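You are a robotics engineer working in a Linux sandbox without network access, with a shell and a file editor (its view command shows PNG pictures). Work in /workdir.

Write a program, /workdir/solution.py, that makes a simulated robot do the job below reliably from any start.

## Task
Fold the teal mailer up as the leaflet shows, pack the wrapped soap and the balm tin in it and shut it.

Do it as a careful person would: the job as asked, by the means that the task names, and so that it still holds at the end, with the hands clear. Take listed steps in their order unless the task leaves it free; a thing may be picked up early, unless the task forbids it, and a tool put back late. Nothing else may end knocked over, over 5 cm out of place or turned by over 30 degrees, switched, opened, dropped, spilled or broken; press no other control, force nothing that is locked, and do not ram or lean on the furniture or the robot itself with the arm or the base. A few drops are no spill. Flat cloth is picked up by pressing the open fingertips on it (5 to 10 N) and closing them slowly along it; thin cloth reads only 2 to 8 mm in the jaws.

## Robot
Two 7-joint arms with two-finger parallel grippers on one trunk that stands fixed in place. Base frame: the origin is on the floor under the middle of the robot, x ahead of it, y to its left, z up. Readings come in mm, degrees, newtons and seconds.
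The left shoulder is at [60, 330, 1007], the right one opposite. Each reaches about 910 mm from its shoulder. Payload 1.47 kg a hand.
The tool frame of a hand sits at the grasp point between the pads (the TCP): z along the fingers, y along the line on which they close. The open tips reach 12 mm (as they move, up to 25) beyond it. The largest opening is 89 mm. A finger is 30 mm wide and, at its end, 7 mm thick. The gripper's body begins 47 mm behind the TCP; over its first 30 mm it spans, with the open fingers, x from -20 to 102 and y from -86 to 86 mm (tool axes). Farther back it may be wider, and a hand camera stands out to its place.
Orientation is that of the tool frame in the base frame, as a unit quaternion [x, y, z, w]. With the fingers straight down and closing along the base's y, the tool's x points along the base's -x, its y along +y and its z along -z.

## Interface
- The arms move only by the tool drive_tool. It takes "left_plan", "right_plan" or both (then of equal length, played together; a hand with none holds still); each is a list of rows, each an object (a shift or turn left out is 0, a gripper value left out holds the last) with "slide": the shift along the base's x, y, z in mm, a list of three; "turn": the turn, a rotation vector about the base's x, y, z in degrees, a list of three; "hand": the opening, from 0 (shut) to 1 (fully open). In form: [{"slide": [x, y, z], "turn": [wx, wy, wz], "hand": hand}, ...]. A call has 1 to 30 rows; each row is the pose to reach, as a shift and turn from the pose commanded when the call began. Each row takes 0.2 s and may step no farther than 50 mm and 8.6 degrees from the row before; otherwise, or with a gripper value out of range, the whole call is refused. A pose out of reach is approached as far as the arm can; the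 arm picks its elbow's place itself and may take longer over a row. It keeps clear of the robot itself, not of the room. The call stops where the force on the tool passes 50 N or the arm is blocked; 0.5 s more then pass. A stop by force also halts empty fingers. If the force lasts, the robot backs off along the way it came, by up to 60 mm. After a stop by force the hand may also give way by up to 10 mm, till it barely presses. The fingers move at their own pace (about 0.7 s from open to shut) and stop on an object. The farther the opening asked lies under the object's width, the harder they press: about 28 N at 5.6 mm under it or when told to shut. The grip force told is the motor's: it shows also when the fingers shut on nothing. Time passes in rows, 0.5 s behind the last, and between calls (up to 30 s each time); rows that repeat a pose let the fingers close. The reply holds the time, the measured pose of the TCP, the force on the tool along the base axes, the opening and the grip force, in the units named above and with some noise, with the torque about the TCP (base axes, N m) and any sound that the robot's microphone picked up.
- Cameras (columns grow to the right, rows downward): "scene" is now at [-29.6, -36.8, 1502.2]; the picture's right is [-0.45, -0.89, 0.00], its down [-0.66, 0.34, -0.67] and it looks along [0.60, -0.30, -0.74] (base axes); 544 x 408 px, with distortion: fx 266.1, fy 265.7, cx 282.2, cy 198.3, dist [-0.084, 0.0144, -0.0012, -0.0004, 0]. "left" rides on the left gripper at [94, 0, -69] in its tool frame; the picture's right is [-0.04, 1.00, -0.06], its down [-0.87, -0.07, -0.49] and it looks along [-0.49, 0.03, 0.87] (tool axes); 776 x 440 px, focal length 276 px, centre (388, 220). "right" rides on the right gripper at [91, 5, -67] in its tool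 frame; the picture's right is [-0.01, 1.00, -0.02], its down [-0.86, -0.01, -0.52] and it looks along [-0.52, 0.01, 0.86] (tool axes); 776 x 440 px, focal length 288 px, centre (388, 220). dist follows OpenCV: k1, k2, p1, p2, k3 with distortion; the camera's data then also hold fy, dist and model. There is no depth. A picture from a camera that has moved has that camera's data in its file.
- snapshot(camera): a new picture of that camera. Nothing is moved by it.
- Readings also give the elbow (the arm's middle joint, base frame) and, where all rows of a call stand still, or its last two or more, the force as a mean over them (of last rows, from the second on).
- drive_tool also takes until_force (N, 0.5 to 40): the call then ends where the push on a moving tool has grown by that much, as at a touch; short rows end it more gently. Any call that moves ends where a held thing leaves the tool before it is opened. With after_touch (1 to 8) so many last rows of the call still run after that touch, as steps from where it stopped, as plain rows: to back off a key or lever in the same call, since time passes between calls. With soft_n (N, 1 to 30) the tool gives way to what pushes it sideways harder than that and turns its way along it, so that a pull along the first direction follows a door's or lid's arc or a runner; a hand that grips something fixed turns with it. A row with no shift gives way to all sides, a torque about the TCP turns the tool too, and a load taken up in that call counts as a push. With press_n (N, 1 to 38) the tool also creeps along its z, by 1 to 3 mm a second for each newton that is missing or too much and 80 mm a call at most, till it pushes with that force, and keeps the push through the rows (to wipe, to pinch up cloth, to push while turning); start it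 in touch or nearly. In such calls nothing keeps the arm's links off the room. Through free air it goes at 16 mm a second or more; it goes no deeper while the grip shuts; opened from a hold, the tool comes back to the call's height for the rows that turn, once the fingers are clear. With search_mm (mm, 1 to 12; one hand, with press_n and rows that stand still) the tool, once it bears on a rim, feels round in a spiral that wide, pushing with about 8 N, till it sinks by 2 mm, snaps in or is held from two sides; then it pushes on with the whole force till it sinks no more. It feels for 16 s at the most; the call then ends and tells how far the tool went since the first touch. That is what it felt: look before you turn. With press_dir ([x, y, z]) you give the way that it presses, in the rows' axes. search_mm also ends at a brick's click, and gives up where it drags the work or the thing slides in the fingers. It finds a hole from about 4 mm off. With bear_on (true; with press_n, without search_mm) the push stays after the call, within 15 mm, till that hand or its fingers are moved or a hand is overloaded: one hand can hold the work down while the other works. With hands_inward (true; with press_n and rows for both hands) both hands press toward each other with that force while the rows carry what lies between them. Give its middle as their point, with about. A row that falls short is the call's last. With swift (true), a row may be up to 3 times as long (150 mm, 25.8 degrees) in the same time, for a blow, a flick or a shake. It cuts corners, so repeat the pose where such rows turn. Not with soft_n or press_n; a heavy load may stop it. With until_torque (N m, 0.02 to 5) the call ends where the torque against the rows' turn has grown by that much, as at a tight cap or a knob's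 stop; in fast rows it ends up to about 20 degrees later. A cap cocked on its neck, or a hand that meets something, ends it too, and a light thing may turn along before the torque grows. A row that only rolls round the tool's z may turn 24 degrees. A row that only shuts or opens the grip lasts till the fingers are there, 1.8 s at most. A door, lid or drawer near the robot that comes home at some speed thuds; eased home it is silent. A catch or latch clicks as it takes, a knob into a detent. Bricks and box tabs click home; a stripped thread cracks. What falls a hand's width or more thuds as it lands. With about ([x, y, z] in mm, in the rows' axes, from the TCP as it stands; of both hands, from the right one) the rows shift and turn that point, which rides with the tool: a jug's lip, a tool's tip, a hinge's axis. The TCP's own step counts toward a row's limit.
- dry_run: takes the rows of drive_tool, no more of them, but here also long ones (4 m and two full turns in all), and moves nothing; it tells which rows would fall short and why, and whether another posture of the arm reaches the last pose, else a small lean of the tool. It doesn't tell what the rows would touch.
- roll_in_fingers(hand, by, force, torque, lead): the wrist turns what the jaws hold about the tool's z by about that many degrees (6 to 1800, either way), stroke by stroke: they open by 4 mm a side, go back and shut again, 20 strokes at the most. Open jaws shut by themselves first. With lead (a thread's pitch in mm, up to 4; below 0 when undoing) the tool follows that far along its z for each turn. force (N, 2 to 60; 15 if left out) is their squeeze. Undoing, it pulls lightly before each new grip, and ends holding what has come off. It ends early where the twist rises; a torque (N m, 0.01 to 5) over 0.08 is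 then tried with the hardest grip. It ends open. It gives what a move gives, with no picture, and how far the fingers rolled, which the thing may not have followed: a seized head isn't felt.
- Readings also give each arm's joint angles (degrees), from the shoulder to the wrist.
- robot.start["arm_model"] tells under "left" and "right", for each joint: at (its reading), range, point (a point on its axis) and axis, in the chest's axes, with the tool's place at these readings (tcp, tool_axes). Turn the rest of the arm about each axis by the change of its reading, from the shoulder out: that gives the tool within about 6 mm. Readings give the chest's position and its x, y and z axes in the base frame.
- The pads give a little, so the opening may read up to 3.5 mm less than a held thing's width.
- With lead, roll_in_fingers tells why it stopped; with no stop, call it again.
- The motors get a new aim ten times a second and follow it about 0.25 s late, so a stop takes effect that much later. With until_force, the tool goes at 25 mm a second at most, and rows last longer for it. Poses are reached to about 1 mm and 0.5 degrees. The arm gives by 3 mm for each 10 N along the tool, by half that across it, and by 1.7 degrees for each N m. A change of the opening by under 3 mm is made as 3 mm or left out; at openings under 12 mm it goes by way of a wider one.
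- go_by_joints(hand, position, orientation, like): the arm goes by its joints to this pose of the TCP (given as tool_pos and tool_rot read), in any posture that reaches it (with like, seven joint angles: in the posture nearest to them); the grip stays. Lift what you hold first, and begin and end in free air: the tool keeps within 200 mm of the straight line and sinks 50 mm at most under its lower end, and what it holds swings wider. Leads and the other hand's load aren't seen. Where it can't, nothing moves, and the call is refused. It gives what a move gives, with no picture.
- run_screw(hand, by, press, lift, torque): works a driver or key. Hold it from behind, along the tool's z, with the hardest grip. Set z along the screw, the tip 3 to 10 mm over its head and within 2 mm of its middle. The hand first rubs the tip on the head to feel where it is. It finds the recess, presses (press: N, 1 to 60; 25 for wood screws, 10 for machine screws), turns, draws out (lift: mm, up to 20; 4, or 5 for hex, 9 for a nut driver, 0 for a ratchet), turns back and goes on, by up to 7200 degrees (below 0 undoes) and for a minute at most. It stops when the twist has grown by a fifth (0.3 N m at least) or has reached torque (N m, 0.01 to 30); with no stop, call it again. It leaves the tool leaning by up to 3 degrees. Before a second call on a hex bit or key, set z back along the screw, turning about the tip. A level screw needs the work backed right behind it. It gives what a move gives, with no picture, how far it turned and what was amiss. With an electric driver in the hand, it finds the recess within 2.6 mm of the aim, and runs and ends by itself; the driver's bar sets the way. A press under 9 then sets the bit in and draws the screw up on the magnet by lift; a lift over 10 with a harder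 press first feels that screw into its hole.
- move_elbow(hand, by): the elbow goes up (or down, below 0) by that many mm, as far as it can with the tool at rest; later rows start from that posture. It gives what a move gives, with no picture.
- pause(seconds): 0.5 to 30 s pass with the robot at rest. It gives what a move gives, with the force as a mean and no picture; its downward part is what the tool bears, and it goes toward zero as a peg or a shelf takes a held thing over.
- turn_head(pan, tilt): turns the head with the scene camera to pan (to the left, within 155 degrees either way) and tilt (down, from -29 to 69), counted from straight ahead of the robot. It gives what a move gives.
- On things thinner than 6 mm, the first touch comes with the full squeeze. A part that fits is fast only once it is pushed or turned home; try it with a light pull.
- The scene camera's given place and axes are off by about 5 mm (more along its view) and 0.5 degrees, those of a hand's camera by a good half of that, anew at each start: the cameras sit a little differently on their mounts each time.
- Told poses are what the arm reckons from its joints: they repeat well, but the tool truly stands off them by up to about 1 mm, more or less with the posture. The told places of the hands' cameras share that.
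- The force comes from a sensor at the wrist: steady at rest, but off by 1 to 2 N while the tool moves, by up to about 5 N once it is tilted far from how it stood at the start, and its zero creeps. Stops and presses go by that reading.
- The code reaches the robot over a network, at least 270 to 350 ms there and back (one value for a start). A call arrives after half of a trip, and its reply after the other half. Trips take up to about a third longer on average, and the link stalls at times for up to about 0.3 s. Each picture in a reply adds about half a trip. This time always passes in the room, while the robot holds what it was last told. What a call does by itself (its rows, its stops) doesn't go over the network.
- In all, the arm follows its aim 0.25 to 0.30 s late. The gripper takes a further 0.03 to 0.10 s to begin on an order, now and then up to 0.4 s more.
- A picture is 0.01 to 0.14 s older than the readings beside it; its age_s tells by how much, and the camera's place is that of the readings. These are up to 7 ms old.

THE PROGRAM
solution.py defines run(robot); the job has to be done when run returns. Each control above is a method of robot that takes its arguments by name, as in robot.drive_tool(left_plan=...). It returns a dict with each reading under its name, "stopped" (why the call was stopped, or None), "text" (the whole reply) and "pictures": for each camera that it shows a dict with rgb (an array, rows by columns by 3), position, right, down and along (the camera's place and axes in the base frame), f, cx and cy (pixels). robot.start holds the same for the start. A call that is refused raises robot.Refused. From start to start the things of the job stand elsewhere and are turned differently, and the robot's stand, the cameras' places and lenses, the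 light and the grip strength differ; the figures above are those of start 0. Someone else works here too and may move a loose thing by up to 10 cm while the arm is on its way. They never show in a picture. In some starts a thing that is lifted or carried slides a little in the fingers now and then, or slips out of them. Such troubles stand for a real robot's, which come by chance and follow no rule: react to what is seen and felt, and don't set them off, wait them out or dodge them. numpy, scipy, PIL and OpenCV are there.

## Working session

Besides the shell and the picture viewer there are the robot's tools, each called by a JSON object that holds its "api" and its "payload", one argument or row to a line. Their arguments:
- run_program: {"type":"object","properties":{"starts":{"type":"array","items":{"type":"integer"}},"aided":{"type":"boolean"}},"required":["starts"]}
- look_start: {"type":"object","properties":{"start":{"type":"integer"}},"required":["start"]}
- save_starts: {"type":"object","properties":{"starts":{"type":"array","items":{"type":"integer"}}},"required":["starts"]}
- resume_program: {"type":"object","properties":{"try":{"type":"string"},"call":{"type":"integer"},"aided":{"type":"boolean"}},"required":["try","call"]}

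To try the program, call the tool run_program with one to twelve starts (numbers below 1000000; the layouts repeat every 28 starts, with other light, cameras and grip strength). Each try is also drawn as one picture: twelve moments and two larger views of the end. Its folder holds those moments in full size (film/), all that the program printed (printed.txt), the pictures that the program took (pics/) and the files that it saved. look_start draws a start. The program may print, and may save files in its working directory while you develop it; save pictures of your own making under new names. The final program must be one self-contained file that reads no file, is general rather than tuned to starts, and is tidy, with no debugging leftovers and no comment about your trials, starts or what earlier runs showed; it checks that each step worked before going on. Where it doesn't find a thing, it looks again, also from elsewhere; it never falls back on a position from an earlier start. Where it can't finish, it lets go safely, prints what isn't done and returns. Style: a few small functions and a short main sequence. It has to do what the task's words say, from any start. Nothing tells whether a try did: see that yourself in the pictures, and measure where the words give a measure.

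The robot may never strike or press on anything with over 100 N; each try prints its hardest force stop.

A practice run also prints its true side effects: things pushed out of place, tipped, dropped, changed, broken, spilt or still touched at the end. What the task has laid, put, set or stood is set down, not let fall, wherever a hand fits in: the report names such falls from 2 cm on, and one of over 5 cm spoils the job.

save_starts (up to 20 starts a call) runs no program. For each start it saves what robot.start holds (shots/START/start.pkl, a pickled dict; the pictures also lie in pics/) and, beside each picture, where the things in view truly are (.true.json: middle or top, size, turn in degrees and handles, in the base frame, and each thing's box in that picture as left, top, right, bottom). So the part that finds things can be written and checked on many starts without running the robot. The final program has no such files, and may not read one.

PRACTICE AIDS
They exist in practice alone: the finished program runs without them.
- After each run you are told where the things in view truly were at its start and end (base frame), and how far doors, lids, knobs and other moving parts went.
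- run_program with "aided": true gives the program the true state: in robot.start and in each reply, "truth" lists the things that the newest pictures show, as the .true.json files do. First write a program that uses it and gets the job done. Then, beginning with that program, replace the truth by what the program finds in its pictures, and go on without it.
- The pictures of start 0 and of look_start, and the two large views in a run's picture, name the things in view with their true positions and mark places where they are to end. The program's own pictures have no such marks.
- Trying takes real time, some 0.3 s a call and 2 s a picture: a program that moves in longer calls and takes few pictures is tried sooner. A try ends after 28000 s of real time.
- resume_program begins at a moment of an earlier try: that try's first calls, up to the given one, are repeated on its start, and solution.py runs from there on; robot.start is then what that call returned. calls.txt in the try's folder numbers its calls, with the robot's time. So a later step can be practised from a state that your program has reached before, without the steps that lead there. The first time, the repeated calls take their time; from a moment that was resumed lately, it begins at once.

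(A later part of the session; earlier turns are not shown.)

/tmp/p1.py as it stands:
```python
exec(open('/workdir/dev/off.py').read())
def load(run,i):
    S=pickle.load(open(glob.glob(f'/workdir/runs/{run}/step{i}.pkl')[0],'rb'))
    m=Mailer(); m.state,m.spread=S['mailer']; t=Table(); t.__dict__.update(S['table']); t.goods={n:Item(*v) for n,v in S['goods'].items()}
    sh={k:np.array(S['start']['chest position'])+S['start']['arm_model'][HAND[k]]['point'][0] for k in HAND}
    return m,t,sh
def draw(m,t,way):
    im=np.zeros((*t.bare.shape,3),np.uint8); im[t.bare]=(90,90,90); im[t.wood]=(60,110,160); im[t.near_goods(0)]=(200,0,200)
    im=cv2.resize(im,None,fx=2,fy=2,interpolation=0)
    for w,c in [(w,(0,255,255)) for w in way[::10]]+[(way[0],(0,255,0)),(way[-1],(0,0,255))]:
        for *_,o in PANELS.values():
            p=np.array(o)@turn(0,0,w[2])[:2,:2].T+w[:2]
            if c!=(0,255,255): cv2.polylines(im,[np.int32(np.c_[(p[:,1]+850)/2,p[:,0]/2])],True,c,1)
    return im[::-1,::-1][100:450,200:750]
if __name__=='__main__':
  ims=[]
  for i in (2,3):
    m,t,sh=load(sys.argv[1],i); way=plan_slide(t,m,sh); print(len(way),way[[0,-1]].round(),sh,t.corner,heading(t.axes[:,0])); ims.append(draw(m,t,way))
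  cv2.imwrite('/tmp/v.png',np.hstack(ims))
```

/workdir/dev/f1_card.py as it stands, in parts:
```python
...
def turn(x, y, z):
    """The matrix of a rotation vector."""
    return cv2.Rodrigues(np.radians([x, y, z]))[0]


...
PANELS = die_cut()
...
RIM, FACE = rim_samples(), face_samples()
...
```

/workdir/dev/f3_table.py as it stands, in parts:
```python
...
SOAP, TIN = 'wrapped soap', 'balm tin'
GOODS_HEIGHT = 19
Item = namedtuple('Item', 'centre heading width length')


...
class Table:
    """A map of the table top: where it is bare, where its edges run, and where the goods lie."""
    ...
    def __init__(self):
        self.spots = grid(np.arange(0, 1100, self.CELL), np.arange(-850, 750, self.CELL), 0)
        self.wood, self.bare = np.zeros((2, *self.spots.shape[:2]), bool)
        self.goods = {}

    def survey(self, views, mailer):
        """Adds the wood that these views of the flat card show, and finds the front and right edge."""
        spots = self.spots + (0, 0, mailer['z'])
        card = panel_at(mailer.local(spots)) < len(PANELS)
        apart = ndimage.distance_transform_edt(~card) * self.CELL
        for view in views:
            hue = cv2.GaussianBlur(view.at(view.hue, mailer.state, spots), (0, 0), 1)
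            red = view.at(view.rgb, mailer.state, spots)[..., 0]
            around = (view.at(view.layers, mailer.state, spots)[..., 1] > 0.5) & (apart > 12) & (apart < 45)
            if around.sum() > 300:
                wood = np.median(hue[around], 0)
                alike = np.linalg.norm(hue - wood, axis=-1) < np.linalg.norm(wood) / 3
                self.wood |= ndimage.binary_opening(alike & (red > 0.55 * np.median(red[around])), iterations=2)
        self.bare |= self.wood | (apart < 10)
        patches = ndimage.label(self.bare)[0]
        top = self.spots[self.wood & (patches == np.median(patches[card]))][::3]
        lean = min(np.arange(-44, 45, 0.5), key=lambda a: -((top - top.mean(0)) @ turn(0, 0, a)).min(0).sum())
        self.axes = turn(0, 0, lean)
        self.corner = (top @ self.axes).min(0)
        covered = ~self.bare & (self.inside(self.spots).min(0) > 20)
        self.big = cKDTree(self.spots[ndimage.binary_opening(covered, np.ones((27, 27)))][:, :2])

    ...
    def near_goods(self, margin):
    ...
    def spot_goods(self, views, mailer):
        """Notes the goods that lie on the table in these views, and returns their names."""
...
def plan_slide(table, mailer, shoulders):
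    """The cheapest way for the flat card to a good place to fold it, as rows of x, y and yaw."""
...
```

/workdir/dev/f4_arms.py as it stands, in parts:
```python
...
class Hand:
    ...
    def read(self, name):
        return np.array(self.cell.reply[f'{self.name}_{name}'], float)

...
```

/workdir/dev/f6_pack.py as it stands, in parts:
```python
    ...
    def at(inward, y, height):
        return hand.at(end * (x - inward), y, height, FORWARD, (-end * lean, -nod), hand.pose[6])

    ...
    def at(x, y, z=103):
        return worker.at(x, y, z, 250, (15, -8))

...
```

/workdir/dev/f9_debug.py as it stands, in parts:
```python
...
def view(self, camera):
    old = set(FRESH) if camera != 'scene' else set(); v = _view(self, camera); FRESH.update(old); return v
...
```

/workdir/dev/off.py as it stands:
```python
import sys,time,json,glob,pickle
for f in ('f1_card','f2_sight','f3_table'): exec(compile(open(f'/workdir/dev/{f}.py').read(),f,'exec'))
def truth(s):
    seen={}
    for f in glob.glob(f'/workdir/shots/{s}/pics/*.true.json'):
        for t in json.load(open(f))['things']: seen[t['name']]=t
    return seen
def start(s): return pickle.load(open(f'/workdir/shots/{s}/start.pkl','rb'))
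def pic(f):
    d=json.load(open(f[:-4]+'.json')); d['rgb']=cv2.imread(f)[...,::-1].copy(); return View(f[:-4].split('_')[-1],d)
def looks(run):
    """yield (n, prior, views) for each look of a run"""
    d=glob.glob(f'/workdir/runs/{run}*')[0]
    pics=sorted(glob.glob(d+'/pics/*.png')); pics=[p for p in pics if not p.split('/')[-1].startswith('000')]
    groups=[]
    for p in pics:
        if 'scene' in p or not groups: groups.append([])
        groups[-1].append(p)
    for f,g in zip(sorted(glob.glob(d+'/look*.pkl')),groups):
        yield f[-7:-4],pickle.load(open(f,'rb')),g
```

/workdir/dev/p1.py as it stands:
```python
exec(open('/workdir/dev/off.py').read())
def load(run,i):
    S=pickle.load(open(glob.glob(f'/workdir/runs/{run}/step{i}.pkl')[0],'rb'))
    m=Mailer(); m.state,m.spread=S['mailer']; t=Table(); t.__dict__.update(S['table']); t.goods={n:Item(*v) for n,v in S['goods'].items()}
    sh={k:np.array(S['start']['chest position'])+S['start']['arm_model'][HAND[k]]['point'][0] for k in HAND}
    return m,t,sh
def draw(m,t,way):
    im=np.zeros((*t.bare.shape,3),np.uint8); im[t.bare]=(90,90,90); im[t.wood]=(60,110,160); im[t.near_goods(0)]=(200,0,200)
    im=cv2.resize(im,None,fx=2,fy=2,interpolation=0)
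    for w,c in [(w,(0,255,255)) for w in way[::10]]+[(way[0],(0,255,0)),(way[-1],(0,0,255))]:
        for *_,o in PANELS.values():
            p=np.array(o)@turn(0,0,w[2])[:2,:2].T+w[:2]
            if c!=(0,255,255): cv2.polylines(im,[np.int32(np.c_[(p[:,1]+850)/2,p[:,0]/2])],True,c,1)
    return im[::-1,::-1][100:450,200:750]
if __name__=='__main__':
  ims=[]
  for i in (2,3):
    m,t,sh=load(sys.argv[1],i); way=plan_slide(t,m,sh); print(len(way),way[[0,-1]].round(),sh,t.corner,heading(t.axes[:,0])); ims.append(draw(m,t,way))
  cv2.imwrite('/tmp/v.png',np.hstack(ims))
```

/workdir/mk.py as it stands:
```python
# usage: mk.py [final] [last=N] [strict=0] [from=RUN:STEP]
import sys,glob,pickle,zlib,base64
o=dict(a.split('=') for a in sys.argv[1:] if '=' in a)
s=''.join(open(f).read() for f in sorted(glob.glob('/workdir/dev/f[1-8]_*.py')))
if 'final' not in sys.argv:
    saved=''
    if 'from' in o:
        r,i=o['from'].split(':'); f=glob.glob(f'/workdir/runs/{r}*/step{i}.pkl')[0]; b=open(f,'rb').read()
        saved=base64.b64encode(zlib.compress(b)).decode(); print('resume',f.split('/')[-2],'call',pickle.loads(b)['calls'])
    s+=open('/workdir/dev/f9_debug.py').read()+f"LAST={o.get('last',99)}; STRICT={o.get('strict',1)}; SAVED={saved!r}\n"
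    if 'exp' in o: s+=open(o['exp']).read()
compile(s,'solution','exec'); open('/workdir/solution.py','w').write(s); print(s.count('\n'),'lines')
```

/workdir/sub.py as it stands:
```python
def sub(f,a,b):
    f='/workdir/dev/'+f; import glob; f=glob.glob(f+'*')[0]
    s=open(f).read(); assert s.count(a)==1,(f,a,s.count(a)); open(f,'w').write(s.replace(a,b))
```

View /tmp/v.png

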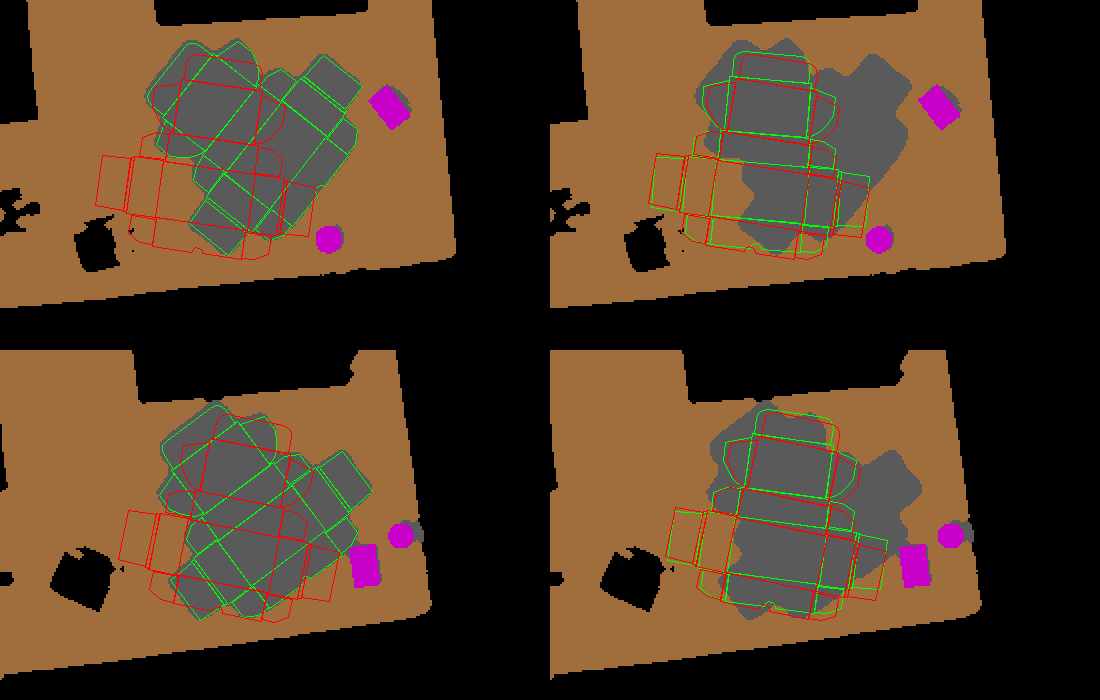

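```bash
cd /workdir && cat > /tmp/p3.py <<'E'
exec(open('/tmp/p1.py').read().split("if __name__")[0])
ims=[]
for r in sys.argv[1:]:
    s=int(r.split('start')[1]); T=truth(s)['scrap tin']; m,t,sh=load(r,2); way=plan_slide(t,m,sh)
    im=np.zeros((*t.bare.shape,3),np.uint8); im[t.bare]=(90,90,90); im[t.wood]=(60,110,160)
    im=cv2.resize(im,None,fx=4,fy=4,interpolation=0)
    px=lambda p:np.int32(np.c_[(p[:,1]+852),p[:,0]+2])
    R=np.array([(1,1),(1,-1),(-1,-1),(-1,1)])*np.array(T['size'][:2])/2@turn(0,0,T['yaw'])[:2,:2].T+T['centre'][:2]
    for w in way:
        for n in (('inner',-1),('front ear',-1)):
            cv2.polylines(im,[px(np.array(PANELS[n][3])@turn(0,0,w[2])[:2,:2].T+w[:2])],True,(0,255,255),1)
    cv2.polylines(im,[px(R)],True,(0,0,255),1); c=px(R.mean(0)[None])[0]; print(T['size'])
    ims.append(im[c[1]-130:c[1]+170,c[0]-190:c[0]+110][::-1,::-1])
cv2.imwrite('/tmp/v.png',np.hstack(ims))
E
python3 /tmp/p3.py 084_start1 084_start5 084_start9 083_start13; sed -n '/== 2 /,/== 3 /p' runs/084_start5/log.txt | sed 's/ q\[[^]]*\]//g' | grep "slide_stroke:\|look\|stay" | cut -c1-140 | tail -14
```

```text
[110.0, 110.0, 29.0]
[113.0, 113.0, 26.0]
[115.0, 115.0, 29.0]
[117.0, 117.0, 27.0]
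#50 106s lay_ready/slide_stroke:876 l[122.4,8.5,4.0] F[-2.5,-5.3,13.7] o90  D[-3,-1,1] -4
  look54 [503.2,-109.6,742.9,-94.5]  c0.02 |  D[-1,0,1] -1
#63 130s lay_ready/slide_stroke:875 l[121.8,1.3,3.8] F[3.0,-3.8,13.6] o89  D[-1,0,1] -1
#64 132s lay_ready/slide_stroke:876 l[122.2,8.8,3.5] F[-3.0,-4.7,14.1] o90  D[-4,0,1] -4
  look68 [503.4,-106.2,742.9,-97.4]  c0.02 |  D[-1,-1,1] -1
#77 156s lay_ready/slide_stroke:875 l[121.9,2.2,3.5] F[2.4,-3.5,13.4] o89  D[-1,-1,1] -1
#78 158s lay_ready/slide_stroke:876 l[122.0,-0.6,3.5] F[0.1,2.9,12.3] o90  D[-1,-1,1] -1
  look82 [501.6,-105.7,742.9,-97.5]  c0.01 |  D[-1,0,1] -1
#91 183s lay_ready/slide_stroke:875 l[121.5,0.5,3.8] F[2.7,-4.0,14.7] o89  D[0,0,1] -1
#92 185s lay_ready/slide_stroke:876 l[121.5,-1.7,3.6] F[0.0,2.7,12.1] o90  D[0,0,1] -1
  look96 [500.5,-105.8,742.9,-97.6]  c0.01 |  D[-1,-1,1] -0
#105 209s lay_ready/slide_stroke:875 l[121.5,2.0,3.6] F[2.9,-4.5,15.0] o89  D[-1,0,1] -0
#106 211s lay_ready/slide_stroke:876 l[120.9,-0.9,3.5] F[-1.3,2.4,12.1] o90  D[-1,0,1] -0
  look110 [499.1,-105.0,742.9,-97.8]  c0.01 |  D[0,0,1] -0
```

View /tmp/v.png

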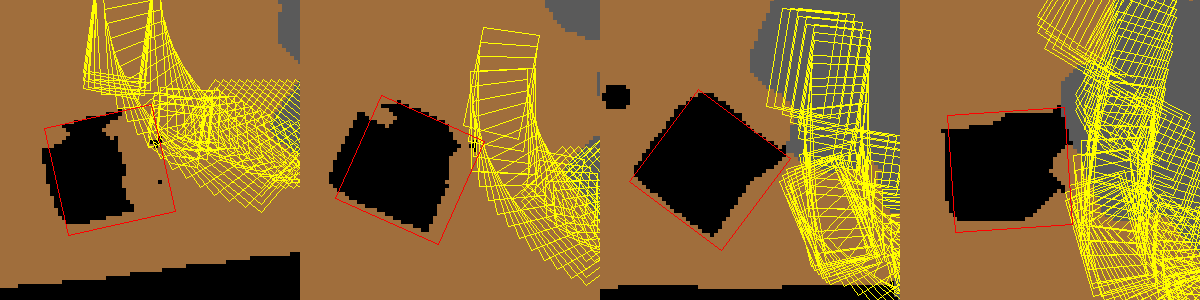

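```bash
cd /workdir && cat > /tmp/ed.py <<'E'
import sys; sys.path.insert(0,'/workdir')
from sub import sub
sub('f3', "self.wood, self.bare = np.zeros((2, *self.spots.shape[:2]), bool)", "self.wood, self.trays, self.bare = np.zeros((3, *self.spots.shape[:2]), bool)")
sub('f3', """        self.bare |= self.wood | (apart < 10)
""", """            known = view.at(view.layers, mailer.state, spots + (0, 0, TRAY_HEIGHT))[..., :2].sum(-1) > 0.5
            self.trays |= ndimage.binary_opening(ndimage.binary_fill_holes(known) & ~known, iterations=3)
        self.bare = self.wood & ~self.trays | (apart < 10)
""")
sub('f3', "GOODS_HEIGHT = 19\n", "GOODS_HEIGHT = 19\nTRAY_HEIGHT = 27  # a tray's brown side passes for wood, so it is mapped by its top\n")
E
python3 /tmp/ed.py; cat > /tmp/p4.py <<'E'
exec(open('/tmp/p1.py').read().split("if __name__")[0])
def remap(r):
    m,t0,sh=load(r,2); t=Table(); P=sorted(glob.glob(f'/workdir/runs/{r}/pics/*.png'))[:9]
    for i in (0,3,6):
        V=[pic(p) for p in P[i:i+3]]; t.survey(V,m); t.spot_goods(V,m)
    return m,t,sh,t0
def depth(way,T):
    pts=np.vstack([RIM[1][:,:2]@turn(0,0,w[2])[:2,:2].T+w[:2] for w in way])
    L=np.abs((pts-T['centre'][:2])@turn(0,0,T['yaw'])[:2,:2]); return (T['size'][0]/2-L.max(1)).max()
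if __name__=='__main__':
  ims=[]
  for r in sys.argv[1:]:
    s=int(r.split('start')[1]); T=truth(s).get('scrap tin'); m,t,sh,t0=remap(r); way=plan_slide(t,m,sh); t0.bare|=t0.near_goods(20); w0=plan_slide(t0,m,sh)
    if T is None: print(s,w0[-1].round(),way[-1].round()); continue
    im=np.zeros((*t.bare.shape,3),np.uint8); im[t.bare]=(60,110,160); im[t.trays]=(200,0,0)
    im=cv2.resize(im,None,fx=4,fy=4,interpolation=0)
    px=lambda p:np.int32(np.c_[(p[:,1]+852),p[:,0]+2])
    R=np.array([(1,1),(1,-1),(-1,-1),(-1,1)])*np.array(T['size'][:2])/2@turn(0,0,T['yaw'])[:2,:2].T+T['centre'][:2]
    for w in way:
        for n in (('inner',-1),('front ear',-1)):
            cv2.polylines(im,[px(np.array(PANELS[n][3])@turn(0,0,w[2])[:2,:2].T+w[:2])],True,(0,255,255),1)
    cv2.polylines(im,[px(R)],True,(0,0,255),2); c=px(R.mean(0)[None])[0]; print(s,w0[-1].round(),f'{depth(w0,T):.0f}',way[-1].round(),f'{depth(way,T):.0f}',list(t.goods))
    ims.append(cv2.resize(im[c[1]-130:c[1]+270,c[0]-290:c[0]+110][::-1,::-1],(200,200),interpolation=cv2.INTER_AREA))
  while len(ims)%6: ims.append(ims[0]*0)
  cv2.imwrite('/tmp/v.png',np.vstack([np.hstack(ims[i:i+6]) for i in range(0,len(ims),6)]))
E
cp /tmp/p4.py dev/; RUNS="084_start1 084_start5 084_start9 083_start13 084_start6 084_start7 084_start8 084_start21 084_start27 083_start0 083_start4 083_start25 080_start2 080_start3 080_start17 080_start24 081_start15 081_start26"; echo $RUNS > /tmp/RUNS; python3 /tmp/p4.py $RUNS
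```

```text
1 [508. -61. -98.] 21 [ 541.  -78. -106.] -10 ['wrapped soap', 'balm tin']
5 [ 488. -107. -101.] 9 [ 504. -115. -101.] -4 ['wrapped soap', 'balm tin']
9 [ 459. -101.  -99.] -4 [ 459. -109.  -99.] -7 ['wrapped soap', 'balm tin']
13 [ 463. -185. -118.] 5 [ 463. -193. -118.] 0 ['balm tin', 'wrapped soap']
6 [ 454. -134. -109.] -6 [ 454. -142. -109.] -13 ['wrapped soap', 'balm tin']
7 [425. -64. -95.] [425. -72. -95.]
8 [ 502. -206. -111.] -17 [ 502. -214. -111.] -18 ['wrapped soap', 'balm tin']
21 [588. 128. -58.] -36 [596. 128. -58.] -39 ['balm tin', 'wrapped soap']
27 [558. 143. -69.] -58 [576. 124. -65.] -58 ['wrapped soap', 'balm tin']
0 [ 533. -177. -105.] -15 [ 533. -185. -105.] -22 ['wrapped soap', 'balm tin']
4 [431.  -8. -91.] [431.  -8. -91.]
25 [ 430. -111. -114.] [ 430. -119. -114.]
2 [ 530. -176. -104.] -26 [ 530. -176. -104.] -26 ['wrapped soap', 'balm tin']
3 [570.  94. -63.] -68 [510.  43. -79.] -53 ['wrapped soap', 'balm tin']
17 [ 486. -185. -107.] -19 [ 486. -185. -107.] -19 ['balm tin', 'wrapped soap']
24 [ 497. -133. -100.] 0 [ 513. -177. -104.] -31 ['wrapped soap', 'balm tin']
15 [ 450. -171. -101.] 28 [ 453. -193. -113.] -11 ['wrapped soap', 'balm tin']
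26 [426. -95. -97.] 1 [ 434. -116. -101.] -17 ['wrapped soap', 'balm tin']
```

View /tmp/v.png

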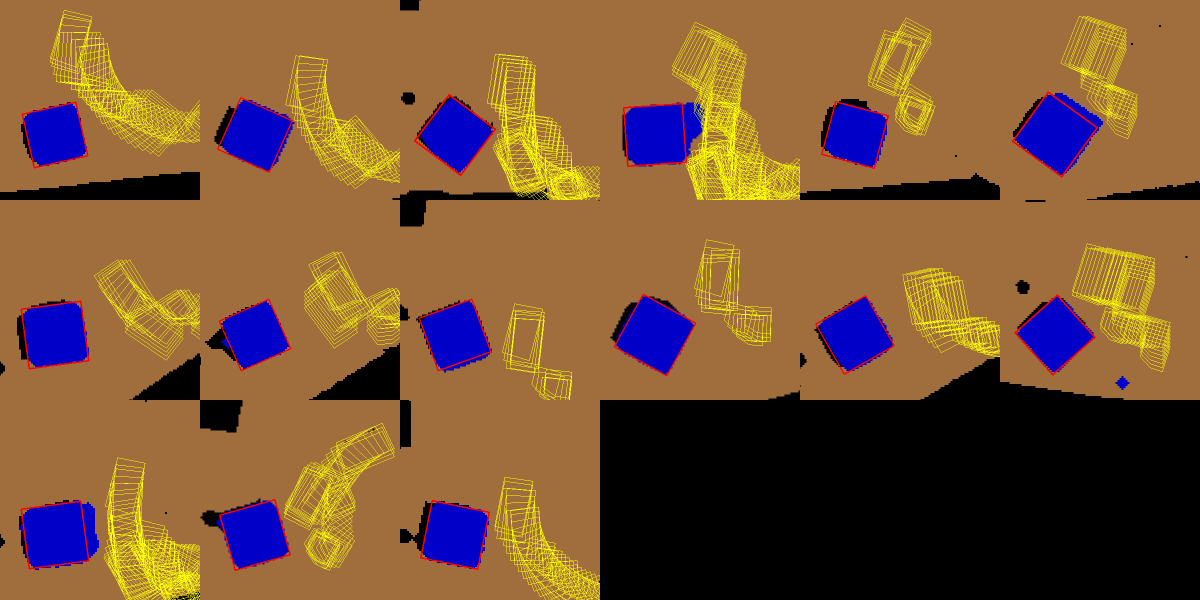

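```bash
cd /workdir && cat > /tmp/p5.py <<'E'
exec(open('/tmp/p4.py').read().split("if __name__==")[0])
ims=[]
for r in sys.argv[1:]:
    m,t,sh,t0=remap(r)
    im=np.zeros((*t.bare.shape,3),np.uint8); im[t.bare]=(60,110,160); im[t.trays&~t.bare]=(255,0,0); im[t.near_goods(0)]=(200,0,200)
    for p in t.big.data: im[int(p[0]/4),int((p[1]+850)/4),1]=120
    ims.append(im[::-1,::-1][30:220,50:350])
while len(ims)%4: ims.append(ims[0]*0)
cv2.imwrite('/tmp/v.png',np.vstack([np.hstack(ims[i:i+4]) for i in range(0,len(ims),4)]))
E
cp /tmp/p5.py dev/; python3 /tmp/p5.py $(cat /tmp/RUNS)
```

```text
(no output)
```

View /tmp/v.png

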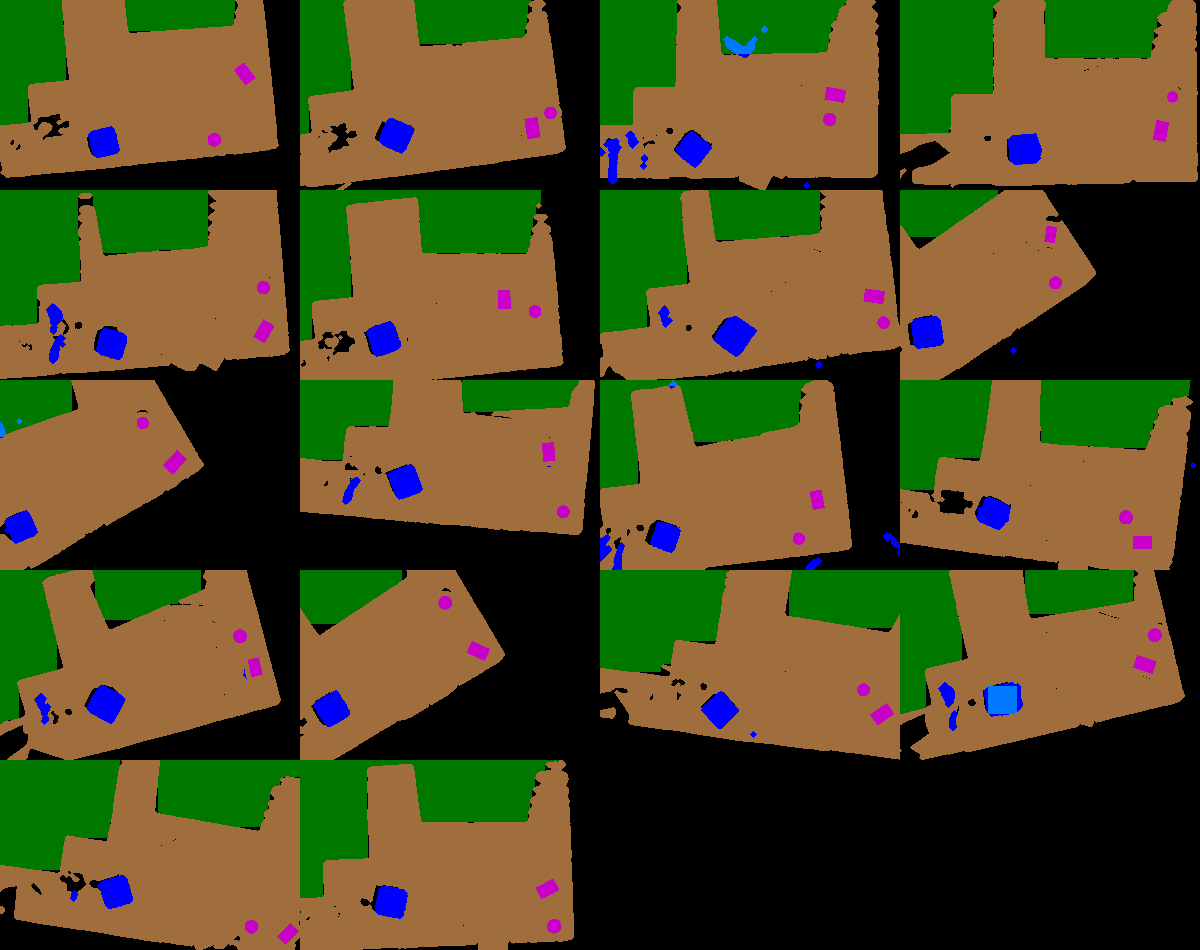

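```bash
cd /workdir && cat > /tmp/ed.py <<'E'
import sys; sys.path.insert(0,'/workdir')
from sub import sub
sub('f3', "self.bare |= self.near_goods(20)", "self.bare |= self.near_goods(32)")
sub('f5', "    for _ in range(10):\n        way = plan_slide", "    for tolerance in range(12, 32, 2):\n        way = plan_slide")
sub('f5', "way[0, :2]) < 13 and", "way[0, :2]) < tolerance and")
sub('f9', "show=not odd[0].startswith('heard: click'))", "show=not odd[0].startswith('heard: click') and not ('left the tool' in odd[0] and where.startswith(('slide', 'raise_back', 'checked/tuck_in'))))")
E
python3 /tmp/ed.py; python3 mk.py strict=0
```

```text
1648 lines
```

{"api": "run_program", "payload": {
  "starts": [38,39,40,42,44,46,48,50,51,55],
  "aided": true
}}

```text
start 38: the program ran to its end; ended at 921 s after 407 calls; force stops 0; side effects: none; picture: runs/085_start38/film.png
truly, at the start (base frame, mm): teal mailer middle [578.0, -21.0, 749.0], turned -121.0 degrees; wrapped soap middle [547.0, -400.0, 756.0], turned -138.0 degrees; teal mailer inside top [582.0, -23.0, 750.0], turned -121.0 degrees; balm tin middle [526.0, -306.0, 756.0], turned 23.0 degrees; teal mailer front wall middle [505.0, 23.0, 749.0], turned to 0.0 degrees (shut 90.0, open 0.0); teal mailer left front ear middle [565.0, 121.0, 749.0], turned to -0.0 degrees (shut 90.0, open 0.0); teal mailer right front ear middle [447.0, -76.0, 749.0], turned to -0.0 degrees (shut 90.0, open 0.0); teal mailer left outer wall middle [642.0, 84.0, 749.0], turned to -0.0 degrees (shut 90.0, open 0.0); teal mailer right outer wall middle [515.0, -127.0, 749.0], turned to -0.0 degrees (shut 90.0, open 0.0); teal mailer back wall middle [652.0, -65.0, 749.0], turned to -0.0 degrees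 (shut 90.0, open 0.0); teal mailer left wall top middle [658.0, 113.0, 749.0], turned to 0.0 degrees (shut 90.0, open 0.0); teal mailer right wall top middle [498.0, -155.0, 749.0], turned to 0.0 degrees (shut 90.0, open 0.0); scrap tin middle [451.0, 221.0, 761.0], turned -62.0 degrees; teal mailer left back ear middle [710.0, 34.0, 749.0], turned to 0.0 degrees (shut 90.0, open 0.0); teal mailer left inner wall middle [675.0, 140.0, 749.0], turned to 0.0 degrees (shut 90.0, open 0.0); teal mailer right back ear middle [592.0, -163.0, 749.0], turned to 0.0 degrees (shut 90.0, open 0.0)
truly, at the end (base frame, mm): teal mailer middle [510.0, -85.0, 749.0], turned -98.0 degrees; wrapped soap middle [520.0, -51.0, 759.0], turned -7.0 degrees; teal mailer inside top [514.0, -85.0, 750.0], turned -98.0 degrees; balm tin middle [526.0, -306.0, 756.0], turned 23.0 degrees; teal mailer right lid wing middle [552.0, -195.0, 864.0], turned to 1.3 degrees (shut 90.0, open 0.0); teal mailer left lid wing middle [581.0, 10.0, 864.0], turned to 0.0 degrees (shut 90.0, open 0.0); teal mailer right wall top middle [498.0, -174.0, 808.0], turned to 89.1 degrees (shut 90.0, open 0.0); teal mailer left wall top middle [523.0, 5.0, 808.0], turned to 93.2 degrees (shut 90.0, open 0.0); teal mailer right outer wall middle [497.0, -177.0, 779.0], turned to 89.5 degrees (shut 90.0, open 0.0); teal mailer left outer wall middle [523.0, 8.0, 779.0], turned to 89.5 degrees (shut 90.0, open 0.0); teal mailer left front ear middle [492.0, 9.0, 777.0], turned to 89.5 degrees (shut 90.0, open 0.0); teal mailer right inner wall middle [498.0, -170.0, 779.0], turned to 90.2 degrees (shut 90.0, open 0.0); teal mailer left inner wall middle [522.0, 1.0, 779.0], turned to 86.1 degrees (shut 90.0,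 open 0.0); teal mailer tuck flap middle [566.0, -93.0, 944.0], turned to 0.0 degrees (shut 90.0, open 0.0); teal mailer left back ear middle [554.0, 0.0, 778.0], turned to 89.5 degrees (shut 90.0, open 0.0); teal mailer right back ear middle [529.0, -178.0, 778.0], turned to 89.5 degrees (shut 90.0, open 0.0)
truly, parts that move: teal mailer front wall turns from 90 (shut) to 0 (open) degrees: 0 at the start, 0 to 136.8 on the way, 90.4 at the end; teal mailer left front ear turns from 90 (shut) to 0 (open) degrees: -0 at the start, -4.2 to 136.8 on the way, 89.5 at the end; teal mailer right front ear turns from 90 (shut) to 0 (open) degrees: -0 at the start, -4.2 to 133.9 on the way, 89.5 at the end; teal mailer left outer wall turns from 90 (shut) to 0 (open) degrees: -0 at the start, -0 to 94.8 on the way, 89.5 at the end; teal mailer right outer wall turns from 90 (shut) to 0 (open) degrees: -0 at the start, -0 to 94.2 on the way, 89.5 at the end; teal mailer back wall turns from 90 (shut) to 0 (open) degrees: -0 at the start, -0 to 92.4 on the way, 89.2 at the end; teal mailer left wall top turns from 90 (shut) to 0 (open) degrees: 0 at the start, -0.3 to 99.3 on the way, 93.2 at the end; teal mailer right wall top turns from 90 (shut) to 0 (open) degrees: 0 at the start, 0 to 99 on the way, 89.1 at the end
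  !#329 set_down/rise:674 stopped in row 5 (right hand): the held thing left the tool; the commanded pose is now the measured one
12 pack: the right hand has no grip on the wrapped soap
13 pack: the balm tin is not where it was
13 pack: the balm tin is not where it was
13 pack: the balm tin is not where it was
END 13 #407 bw=89 fw=90 lbe=90 lfe=90 liw=86 low=90 lwt=93 rbe=90 rfe=90 riw=90 row=90 rwt=89 D[1,-1,0] 0

start 39: the program ran to its end; ended at 1122 s after 490 calls; force stops 0; side effects: none; picture: runs/085_start39/film.png
truly, at the start (base frame, mm): teal mailer middle [416.0, -54.0, 749.0], turned -61.0 degrees; wrapped soap middle [678.0, -199.0, 756.0], turned 153.0 degrees; teal mailer inside top [420.0, -52.0, 750.0], turned -61.0 degrees; balm tin middle [646.0, -386.0, 757.0], turned 66.0 degrees; teal mailer right front ear middle [398.0, -196.0, 749.0], turned to -0.0 degrees (shut 90.0, open 0.0); teal mailer back wall middle [492.0, -12.0, 749.0], turned to -0.0 degrees (shut 90.0, open 0.0); teal mailer front wall middle [341.0, -96.0, 749.0], turned to 0.0 degrees (shut 90.0, open 0.0); teal mailer left back ear middle [435.0, 87.0, 749.0], turned to 0.0 degrees (shut 90.0, open 0.0); teal mailer lid middle [565.0, 28.0, 749.0], turned to -0.0 degrees (shut 90.0, open 0.0); teal mailer left outer wall middle [357.0, 53.0, 749.0], turned to -0.0 degrees (shut 90.0, open 0.0); teal mailer left lid wing middle [516.0, 119.0, 749.0], turned to 0.0 degrees (shut 90.0, open 0.0); teal mailer right outer wall middle [476.0, -162.0, 749.0], turned to -0.0 degrees (shut 90.0, open 0.0); teal mailer right wall top middle [492.0, -191.0, 749.0], turned to 0.0 degrees (shut 90.0, open 0.0); teal mailer left wall top middle [341.0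, 82.0, 749.0], turned to 0.0 degrees (shut 90.0, open 0.0); teal mailer right inner wall middle [508.0, -219.0, 749.0], turned to 0.0 degrees (shut 90.0, open 0.0); teal mailer right back ear middle [546.0, -114.0, 749.0], turned to 0.0 degrees (shut 90.0, open 0.0)
truly, at the end (base frame, mm): teal mailer right wall top middle [478.0, -117.0, 808.0], turned to 90.5 degrees (shut 90.0, open 0.0); teal mailer left wall top middle [494.0, 63.0, 808.0], turned to 92.2 degrees (shut 90.0, open 0.0); teal mailer right outer wall middle [478.0, -120.0, 778.0], turned to 89.5 degrees (shut 90.0, open 0.0); teal mailer right lid wing middle [480.0, -109.0, 784.0], turned to 89.0 degrees (shut 90.0, open 0.0); teal mailer left outer wall middle [495.0, 66.0, 778.0], turned to 89.5 degrees (shut 90.0, open 0.0); teal mailer left lid wing middle [494.0, 55.0, 784.0], turned to 89.0 degrees (shut 90.0, open 0.0); teal mailer left inner wall middle [494.0, 59.0, 778.0], turned to 87.1 degrees (shut 90.0, open 0.0); teal mailer lid middle [487.0, -27.0, 805.0], turned to 91.5 degrees (shut 90.0, open 0.0); teal mailer front wall middle [430.0, -22.0, 778.0], turned to 89.5 degrees (shut 90.0, open 0.0); scrap tin middle [351.0, 269.0, 762.0], turned -91.0 degrees; teal mailer back wall middle [542.0, -32.0, 778.0], turned to 90.9 degrees (shut 90.0, open 0.0); knurled top nut middle [380.0, 413.0, 884.0], turned -79.0 degrees; chrome handle middle [348.0, 406.0, 867.0], turned -79.0 degrees; chrome dome middle [380.0, 413.0, 841.0], turned -79.0 degrees; leaflet middle [853.0, -11.0, 880.0], turned -71.0 degrees
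truly, parts that move: teal mailer right front ear turns from 90 (shut) to 0 (open) degrees: -0 at the start, -5 to 133.5 on the way, 89.5 at the end; teal mailer back wall turns from 90 (shut) to 0 (open) degrees: -0 at the start, -0 to 91.3 on the way, 90.9 at the end; teal mailer front wall turns from 90 (shut) to 0 (open) degrees: 0 at the start, 0 to 137.2 on the way, 89.5 at the end; teal mailer left back ear turns from 90 (shut) to 0 (open) degrees: 0 at the start, -5.4 to 133.9 on the way, 89.5 at the end; teal mailer lid turns from 90 (shut) to 0 (open) degrees: -0 at the start, -4.3 to 91.5 on the way, 91.5 at the end; teal mailer left outer wall turns from 90 (shut) to 0 (open) degrees: -0 at the start, -0 to 94.4 on the way, 89.5 at the end; teal mailer left lid wing turns from 90 (shut) to 0 (open) degrees: 0 at the start, 0 to 130 on the way, 89 at the end; teal mailer right outer wall turns from 90 (shut) to 0 (open) degrees: -0 at the start, -0 to 93.4 on the way, 89.5 at the end
END ALL #490 bw=91 fw=90 lbe=90 lfe=90 liw=87 llw=89 low=90 lwt=92 l=92 rbe=90 rfe=90 riw=89 rlw=89 row=90 rwt=90 tf=88 D[1,0,1] -0

start 40: the program ran to its end; ended at 913 s after 399 calls; force stops 0; side effects: none; picture: runs/085_start40/film.png
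truly, at the start (base frame, mm): teal mailer middle [540.0, -237.0, 736.0], turned -33.0 degrees; wrapped soap middle [503.0, -470.0, 745.0], turned -63.0 degrees; teal mailer inside top [542.0, -234.0, 738.0], turned -33.0 degrees; balm tin middle [650.0, -497.0, 744.0], turned 26.0 degrees; teal mailer left lid wing middle [545.0, -37.0, 736.0], turned to 0.0 degrees (shut 90.0, open 0.0); teal mailer left back ear middle [489.0, -104.0, 736.0], turned to 0.0 degrees (shut 90.0, open 0.0); teal mailer lid middle [632.0, -94.0, 736.0], turned to -0.0 degrees (shut 90.0, open 0.0); teal mailer tuck flap middle [675.0, -26.0, 736.0], turned to -0.0 degrees (shut 90.0, open 0.0); teal mailer back wall middle [586.0, -165.0, 736.0], turned to -0.0 degrees (shut 90.0, open 0.0); scrap tin middle [403.0, 78.0, 749.0], turned -89.0 degrees; teal mailer left outer wall middle [436.0, -171.0, 736.0], turned to -0.0 degrees (shut 90.0, open 0.0); teal mailer left wall top middle [409.0, -153.0, 736.0], turned to 0.0 degrees (shut 90.0, open 0.0); teal mailer left inner wall middle [381.0, -136.0, 736.0], turned to 0.0 degrees (shut 90.0, open 0.0); teal mailer right lid wing middle [720.0, -149.0, 736.0], turned to 0.0 degrees (shut 90.0, open 0.0); teal mailer right back ear middle [682.0, -228.0, 736.0], turned to 0.0 degrees (shut 90.0, open 0.0); knurled top nut middle [405.0, 309.0, 871.0], turned -76.0 degrees
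truly, at the end (base frame, mm): teal mailer middle [542.0, -160.0, 736.0], turned -103.0 degrees; wrapped soap middle [556.0, -125.0, 748.0], turned -13.0 degrees; teal mailer inside top [546.0, -161.0, 738.0], turned -103.0 degrees; balm tin middle [650.0, -497.0, 744.0], turned 26.0 degrees; teal mailer left lid wing middle [624.0, -73.0, 851.0], turned to 0.0 degrees (shut 90.0, open 0.0); teal mailer right lid wing middle [576.0, -275.0, 851.0], turned to 1.3 degrees (shut 90.0, open 0.0); teal mailer left wall top middle [563.0, -72.0, 795.0], turned to 92.7 degrees (shut 90.0, open 0.0); teal mailer right wall top middle [522.0, -248.0, 795.0], turned to 88.5 degrees (shut 90.0, open 0.0); teal mailer left outer wall middle [564.0, -69.0, 766.0], turned to 89.5 degrees (shut 90.0, open 0.0); teal mailer right outer wall middle [521.0, -251.0, 766.0], turned to 89.5 degrees (shut 90.0, open 0.0); teal mailer left inner wall middle [563.0, -76.0, 766.0], turned to 86.6 degrees (shut 90.0, open 0.0); teal mailer right inner wall middle [522.0, -244.0, 766.0], turned to 90.8 degrees (shut 90.0, open 0.0); teal mailer tuck flap middle [603.0, -175.0, 931.0], turned to 0.0 degrees (shut 90.0, open 0.0); teal mailer right back ear middle [553.0, -255.0, 765.0], turned to 89.5 degrees (shut 90.0, open 0.0); teal mailer lid middle [600.0, -174.0, 850.0], turned to -1.3 degrees (shut 90.0, open 0.0); teal mailer front wall middle [488.0, -147.0, 766.0], turned to 90.7 degrees (shut 90.0, open 0.0)
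truly, parts that move: teal mailer left lid wing turns from 90 (shut) to 0 (open) degrees: 0 at the start, 0 to 0 on the way, 0 at the end; teal mailer left back ear turns from 90 (shut) to 0 (open) degrees: 0 at the start, -5.4 to 131 on the way, 89.5 at the end; teal mailer lid turns from 90 (shut) to 0 (open) degrees: -0 at the start, -3.7 to 14.7 on the way, -1.3 at the end; teal mailer tuck flap turns from 90 (shut) to 0 (open) degrees: -0 at the start, -0 to -0 on the way, 0 at the end; teal mailer back wall turns from 90 (shut) to 0 (open) degrees: -0 at the start, -0 to 92.4 on the way, 89.3 at the end; teal mailer left outer wall turns from 90 (shut) to 0 (open) degrees: -0 at the start, -0 to 94.8 on the way, 89.5 at the end; teal mailer left wall top turns from 90 (shut) to 0 (open) degrees: 0 at the start, -0.3 to 99.2 on the way, 92.7 at the end; teal mailer left inner wall turns from 90 (shut) to 0 (open) degrees: 0 at the start, 0 to 108.5 on the way, 86.6 at the end
13 pack: the balm tin is not where it was
13 pack: the balm tin is not where it was
13 pack: the balm tin is not where it was
END 13 #399 bw=89 fw=91 lbe=90 lfe=90 liw=87 low=90 lwt=93 rbe=90 rfe=90 riw=91 row=90 rwt=88 D[-1,-1,0] 1

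start 42: the program ran to its end; ended at 1075 s after 457 calls; force stops 0; side effects: none; picture: runs/085_start42/film.png
truly, at the start (base frame, mm): teal mailer middle [455.0, -230.0, 736.0], turned -91.0 degrees; wrapped soap middle [630.0, -450.0, 744.0], turned -6.0 degrees; teal mailer inside top [459.0, -230.0, 738.0], turned -91.0 degrees; balm tin middle [364.0, -426.0, 743.0], turned 76.0 degrees; teal mailer right front ear middle [369.0, -343.0, 736.0], turned to -0.0 degrees (shut 90.0, open 0.0); teal mailer left front ear middle [373.0, -114.0, 736.0], turned to -0.0 degrees (shut 90.0, open 0.0); teal mailer left inner wall middle [459.0, -42.0, 736.0], turned to 0.0 degrees (shut 90.0, open 0.0); teal mailer left wall top middle [458.0, -74.0, 736.0], turned to 0.0 degrees (shut 90.0, open 0.0); teal mailer right inner wall middle [452.0, -418.0, 736.0], turned to 0.0 degrees (shut 90.0, open 0.0); teal mailer left outer wall middle [458.0, -107.0, 736.0], turned to -0.0 degrees (shut 90.0, open 0.0); teal mailer right wall top middle [453.0, -386.0, 736.0], turned to 0.0 degrees (shut 90.0, open 0.0); teal mailer right outer wall middle [453.0, -353.0, 736.0], turned to -0.0 degrees (shut 90.0, open 0.0); teal mailer front wall middle [370.0, -228.0, 736.0], turned to 0.0 degrees (shut 90.0, open 0.0); teal mailer left back ear middle [542.0, -117.0, 736.0], turned to 0.0 degrees (shut 90.0, open 0.0); teal mailer right back ear middle [538.0, -346.0, 736.0], turned to 0.0 degrees (shut 90.0, open 0.0); teal mailer back wall middle [542.0, -231.0, 736.0], turned to -0.0 degrees (shut 90.0, open 0.0)
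truly, at the end (base frame, mm): teal mailer right wall top middle [539.0, -248.0, 795.0], turned to 88.4 degrees (shut 90.0, open 0.0); teal mailer left wall top middle [588.0, -74.0, 795.0], turned to 90.7 degrees (shut 90.0, open 0.0); teal mailer right outer wall middle [538.0, -251.0, 766.0], turned to 89.5 degrees (shut 90.0, open 0.0); teal mailer right lid wing middle [542.0, -241.0, 771.0], turned to 89.0 degrees (shut 90.0, open 0.0); teal mailer left outer wall middle [588.0, -71.0, 766.0], turned to 89.5 degrees (shut 90.0, open 0.0); teal mailer left lid wing middle [586.0, -82.0, 771.0], turned to 89.0 degrees (shut 90.0, open 0.0); teal mailer left inner wall middle [587.0, -78.0, 766.0], turned to 88.6 degrees (shut 90.0, open 0.0); teal mailer lid middle [564.0, -161.0, 793.0], turned to 91.5 degrees (shut 90.0, open 0.0); teal mailer front wall middle [508.0, -146.0, 766.0], turned to 89.4 degrees (shut 90.0, open 0.0); teal mailer back wall middle [617.0, -176.0, 766.0], turned to 90.9 degrees (shut 90.0, open 0.0); scrap tin middle [501.0, 212.0, 749.0], turned -107.0 degrees; knurled top nut middle [540.0, 350.0, 871.0], turned -92.0 degrees; chrome handle middle [508.0, 351.0, 855.0], turned -92.0 degrees; chrome dome middle [540.0, 350.0, 828.0], turned -92.0 degrees; leaflet middle [907.0, -164.0, 867.0], turned -82.0 degrees
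truly, parts that move: teal mailer right front ear turns from 90 (shut) to 0 (open) degrees: -0 at the start, -2.5 to 133 on the way, 89.5 at the end; teal mailer left front ear turns from 90 (shut) to 0 (open) degrees: -0 at the start, -2.5 to 138.4 on the way, 89.5 at the end; teal mailer left inner wall turns from 90 (shut) to 0 (open) degrees: 0 at the start, 0 to 108.4 on the way, 88.6 at the end; teal mailer left wall top turns from 90 (shut) to 0 (open) degrees: 0 at the start, -0.3 to 99.3 on the way, 90.7 at the end; teal mailer right inner wall turns from 90 (shut) to 0 (open) degrees: 0 at the start, 0 to 108.1 on the way, 90.9 at the end; teal mailer left outer wall turns from 90 (shut) to 0 (open) degrees: -0 at the start, -0 to 94.8 on the way, 89.5 at the end; teal mailer right wall top turns from 90 (shut) to 0 (open) degrees: 0 at the start, 0 to 98.6 on the way, 88.4 at the end; teal mailer right outer wall turns from 90 (shut) to 0 (open) degrees: -0 at the start, -0 to 94.2 on the way, 89.5 at the end
END ALL #457 bw=91 fw=89 lbe=90 lfe=90 liw=89 llw=89 low=90 lwt=91 l=92 rbe=90 rfe=90 riw=91 rlw=89 row=90 rwt=88 tf=88

start 44: the program ran to its end; ended at 1053 s after 452 calls; force stops 0; side effects: none; picture: runs/085_start44/film.png
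truly, at the start (base frame, mm): teal mailer middle [493.0, -183.0, 734.0], turned -96.0 degrees; wrapped soap middle [441.0, -495.0, 742.0], turned 11.0 degrees; teal mailer inside top [497.0, -184.0, 736.0], turned -96.0 degrees; balm tin middle [528.0, -449.0, 742.0], turned -9.0 degrees; teal mailer left front ear middle [422.0, -60.0, 734.0], turned to -0.0 degrees (shut 90.0, open 0.0); teal mailer left wall top middle [510.0, -28.0, 734.0], turned to 0.0 degrees (shut 90.0, open 0.0); teal mailer left outer wall middle [507.0, -61.0, 734.0], turned to -0.0 degrees (shut 90.0, open 0.0); teal mailer left inner wall middle [514.0, 4.0, 734.0], turned to 0.0 degrees (shut 90.0, open 0.0); teal mailer left back ear middle [590.0, -78.0, 734.0], turned to 0.0 degrees (shut 90.0, open 0.0); teal mailer front wall middle [408.0, -174.0, 734.0], turned to 0.0 degrees (shut 90.0, open 0.0); scrap tin middle [518.0, 116.0, 746.0], turned -140.0 degrees; teal mailer back wall middle [579.0, -193.0, 734.0], turned to -0.0 degrees (shut 90.0, open 0.0); teal mailer left lid wing middle [675.0, -99.0, 734.0], turned to 0.0 degrees (shut 90.0, open 0.0); teal mailer right inner wall middle [473.0, -370.0, 734.0], turned to 0.0 degrees (shut 90.0, open 0.0); knurled top nut middle [562.0, 301.0, 869.0], turned -96.0 degrees; teal mailer right front ear middle [396.0, -288.0, 734.0], turned to -0.0 degrees (shut 90.0, open 0.0)
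truly, at the end (base frame, mm): teal mailer right wall top middle [535.0, -252.0, 793.0], turned to 89.5 degrees (shut 90.0, open 0.0); teal mailer left wall top middle [586.0, -79.0, 793.0], turned to 91.2 degrees (shut 90.0, open 0.0); teal mailer right outer wall middle [534.0, -255.0, 764.0], turned to 89.5 degrees (shut 90.0, open 0.0); teal mailer right lid wing middle [537.0, -245.0, 769.0], turned to 89.0 degrees (shut 90.0, open 0.0); teal mailer left outer wall middle [587.0, -76.0, 764.0], turned to 89.5 degrees (shut 90.0, open 0.0); teal mailer left lid wing middle [584.0, -87.0, 769.0], turned to 89.0 degrees (shut 90.0, open 0.0); teal mailer left inner wall middle [585.0, -83.0, 764.0], turned to 88.1 degrees (shut 90.0, open 0.0); scrap tin middle [518.0, 116.0, 746.0], turned -140.0 degrees; teal mailer lid middle [561.0, -166.0, 791.0], turned to 91.5 degrees (shut 90.0, open 0.0); teal mailer front wall middle [506.0, -149.0, 764.0], turned to 89.4 degrees (shut 90.0, open 0.0); teal mailer tuck flap middle [509.0, -150.0, 763.0], turned to 88.1 degrees (shut 90.0, open 0.0); teal mailer back wall middle [614.0, -181.0, 764.0], turned to 90.9 degrees (shut 90.0, open 0.0); knurled top nut middle [562.0, 301.0, 869.0], turned -96.0 degrees; chrome handle middle [529.0, 304.0, 853.0], turned -96.0 degrees; chrome dome middle [562.0, 301.0, 826.0], turned -96.0 degrees; leaflet middle [914.0, -173.0, 865.0], turned -106.0 degrees
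truly, parts that move: teal mailer left front ear turns from 90 (shut) to 0 (open) degrees: -0 at the start, -4.7 to 137.6 on the way, 89.5 at the end; teal mailer left wall top turns from 90 (shut) to 0 (open) degrees: 0 at the start, -0.3 to 99.4 on the way, 91.2 at the end; teal mailer left outer wall turns from 90 (shut) to 0 (open) degrees: -0 at the start, -0 to 94.2 on the way, 89.5 at the end; teal mailer left inner wall turns from 90 (shut) to 0 (open) degrees: 0 at the start, 0 to 108.8 on the way, 88.1 at the end; teal mailer left back ear turns from 90 (shut) to 0 (open) degrees: 0 at the start, -5.1 to 132.7 on the way, 89.5 at the end; teal mailer front wall turns from 90 (shut) to 0 (open) degrees: 0 at the start, 0 to 137.1 on the way, 89.4 at the end; teal mailer back wall turns from 90 (shut) to 0 (open) degrees: -0 at the start, -0 to 91.3 on the way, 90.9 at the end; teal mailer left lid wing turns from 90 (shut) to 0 (open) degrees: 0 at the start, 0 to 131.5 on the way, 89 at the end
END ALL #452 bw=91 fw=89 lbe=90 lfe=90 liw=88 llw=89 low=90 lwt=91 l=92 rbe=90 rfe=90 riw=90 rlw=89 row=90 rwt=90 tf=88 D[-1,0,0] 0

start 46: the program ran to its end; ended at 1122 s after 467 calls; force stops 0; side effects: none; picture: runs/085_start46/film.png
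truly, at the start (base frame, mm): teal mailer middle [542.0, -187.0, 749.0], turned -115.0 degrees; wrapped soap middle [390.0, -528.0, 757.0], turned 14.0 degrees; teal mailer inside top [546.0, -189.0, 751.0], turned -115.0 degrees; balm tin middle [584.0, -447.0, 757.0], turned -13.0 degrees; teal mailer left front ear middle [514.0, -47.0, 749.0], turned to -0.0 degrees (shut 90.0, open 0.0); teal mailer front wall middle [464.0, -151.0, 749.0], turned to 0.0 degrees (shut 90.0, open 0.0); scrap tin middle [421.0, 49.0, 761.0], turned -72.0 degrees; teal mailer right inner wall middle [462.0, -357.0, 749.0], turned to 0.0 degrees (shut 90.0, open 0.0); teal mailer left outer wall middle [594.0, -76.0, 749.0], turned to -0.0 degrees (shut 90.0, open 0.0); teal mailer left wall top middle [608.0, -46.0, 749.0], turned to 0.0 degrees (shut 90.0, open 0.0); teal mailer right wall top middle [476.0, -328.0, 749.0], turned to 0.0 degrees (shut 90.0, open 0.0); teal mailer left inner wall middle [622.0, -17.0, 749.0], turned to 0.0 degrees (shut 90.0, open 0.0); teal mailer right outer wall middle [490.0, -298.0, 749.0], turned to -0.0 degrees (shut 90.0, open 0.0); teal mailer right front ear middle [417.0, -255.0, 749.0], turned to -0.0 degrees (shut 90.0, open 0.0); teal mailer right back ear middle [570.0, -327.0, 749.0], turned to 0.0 degrees (shut 90.0, open 0.0); teal mailer left back ear middle [667.0, -119.0, 749.0], turned to 0.0 degrees (shut 90.0, open 0.0)
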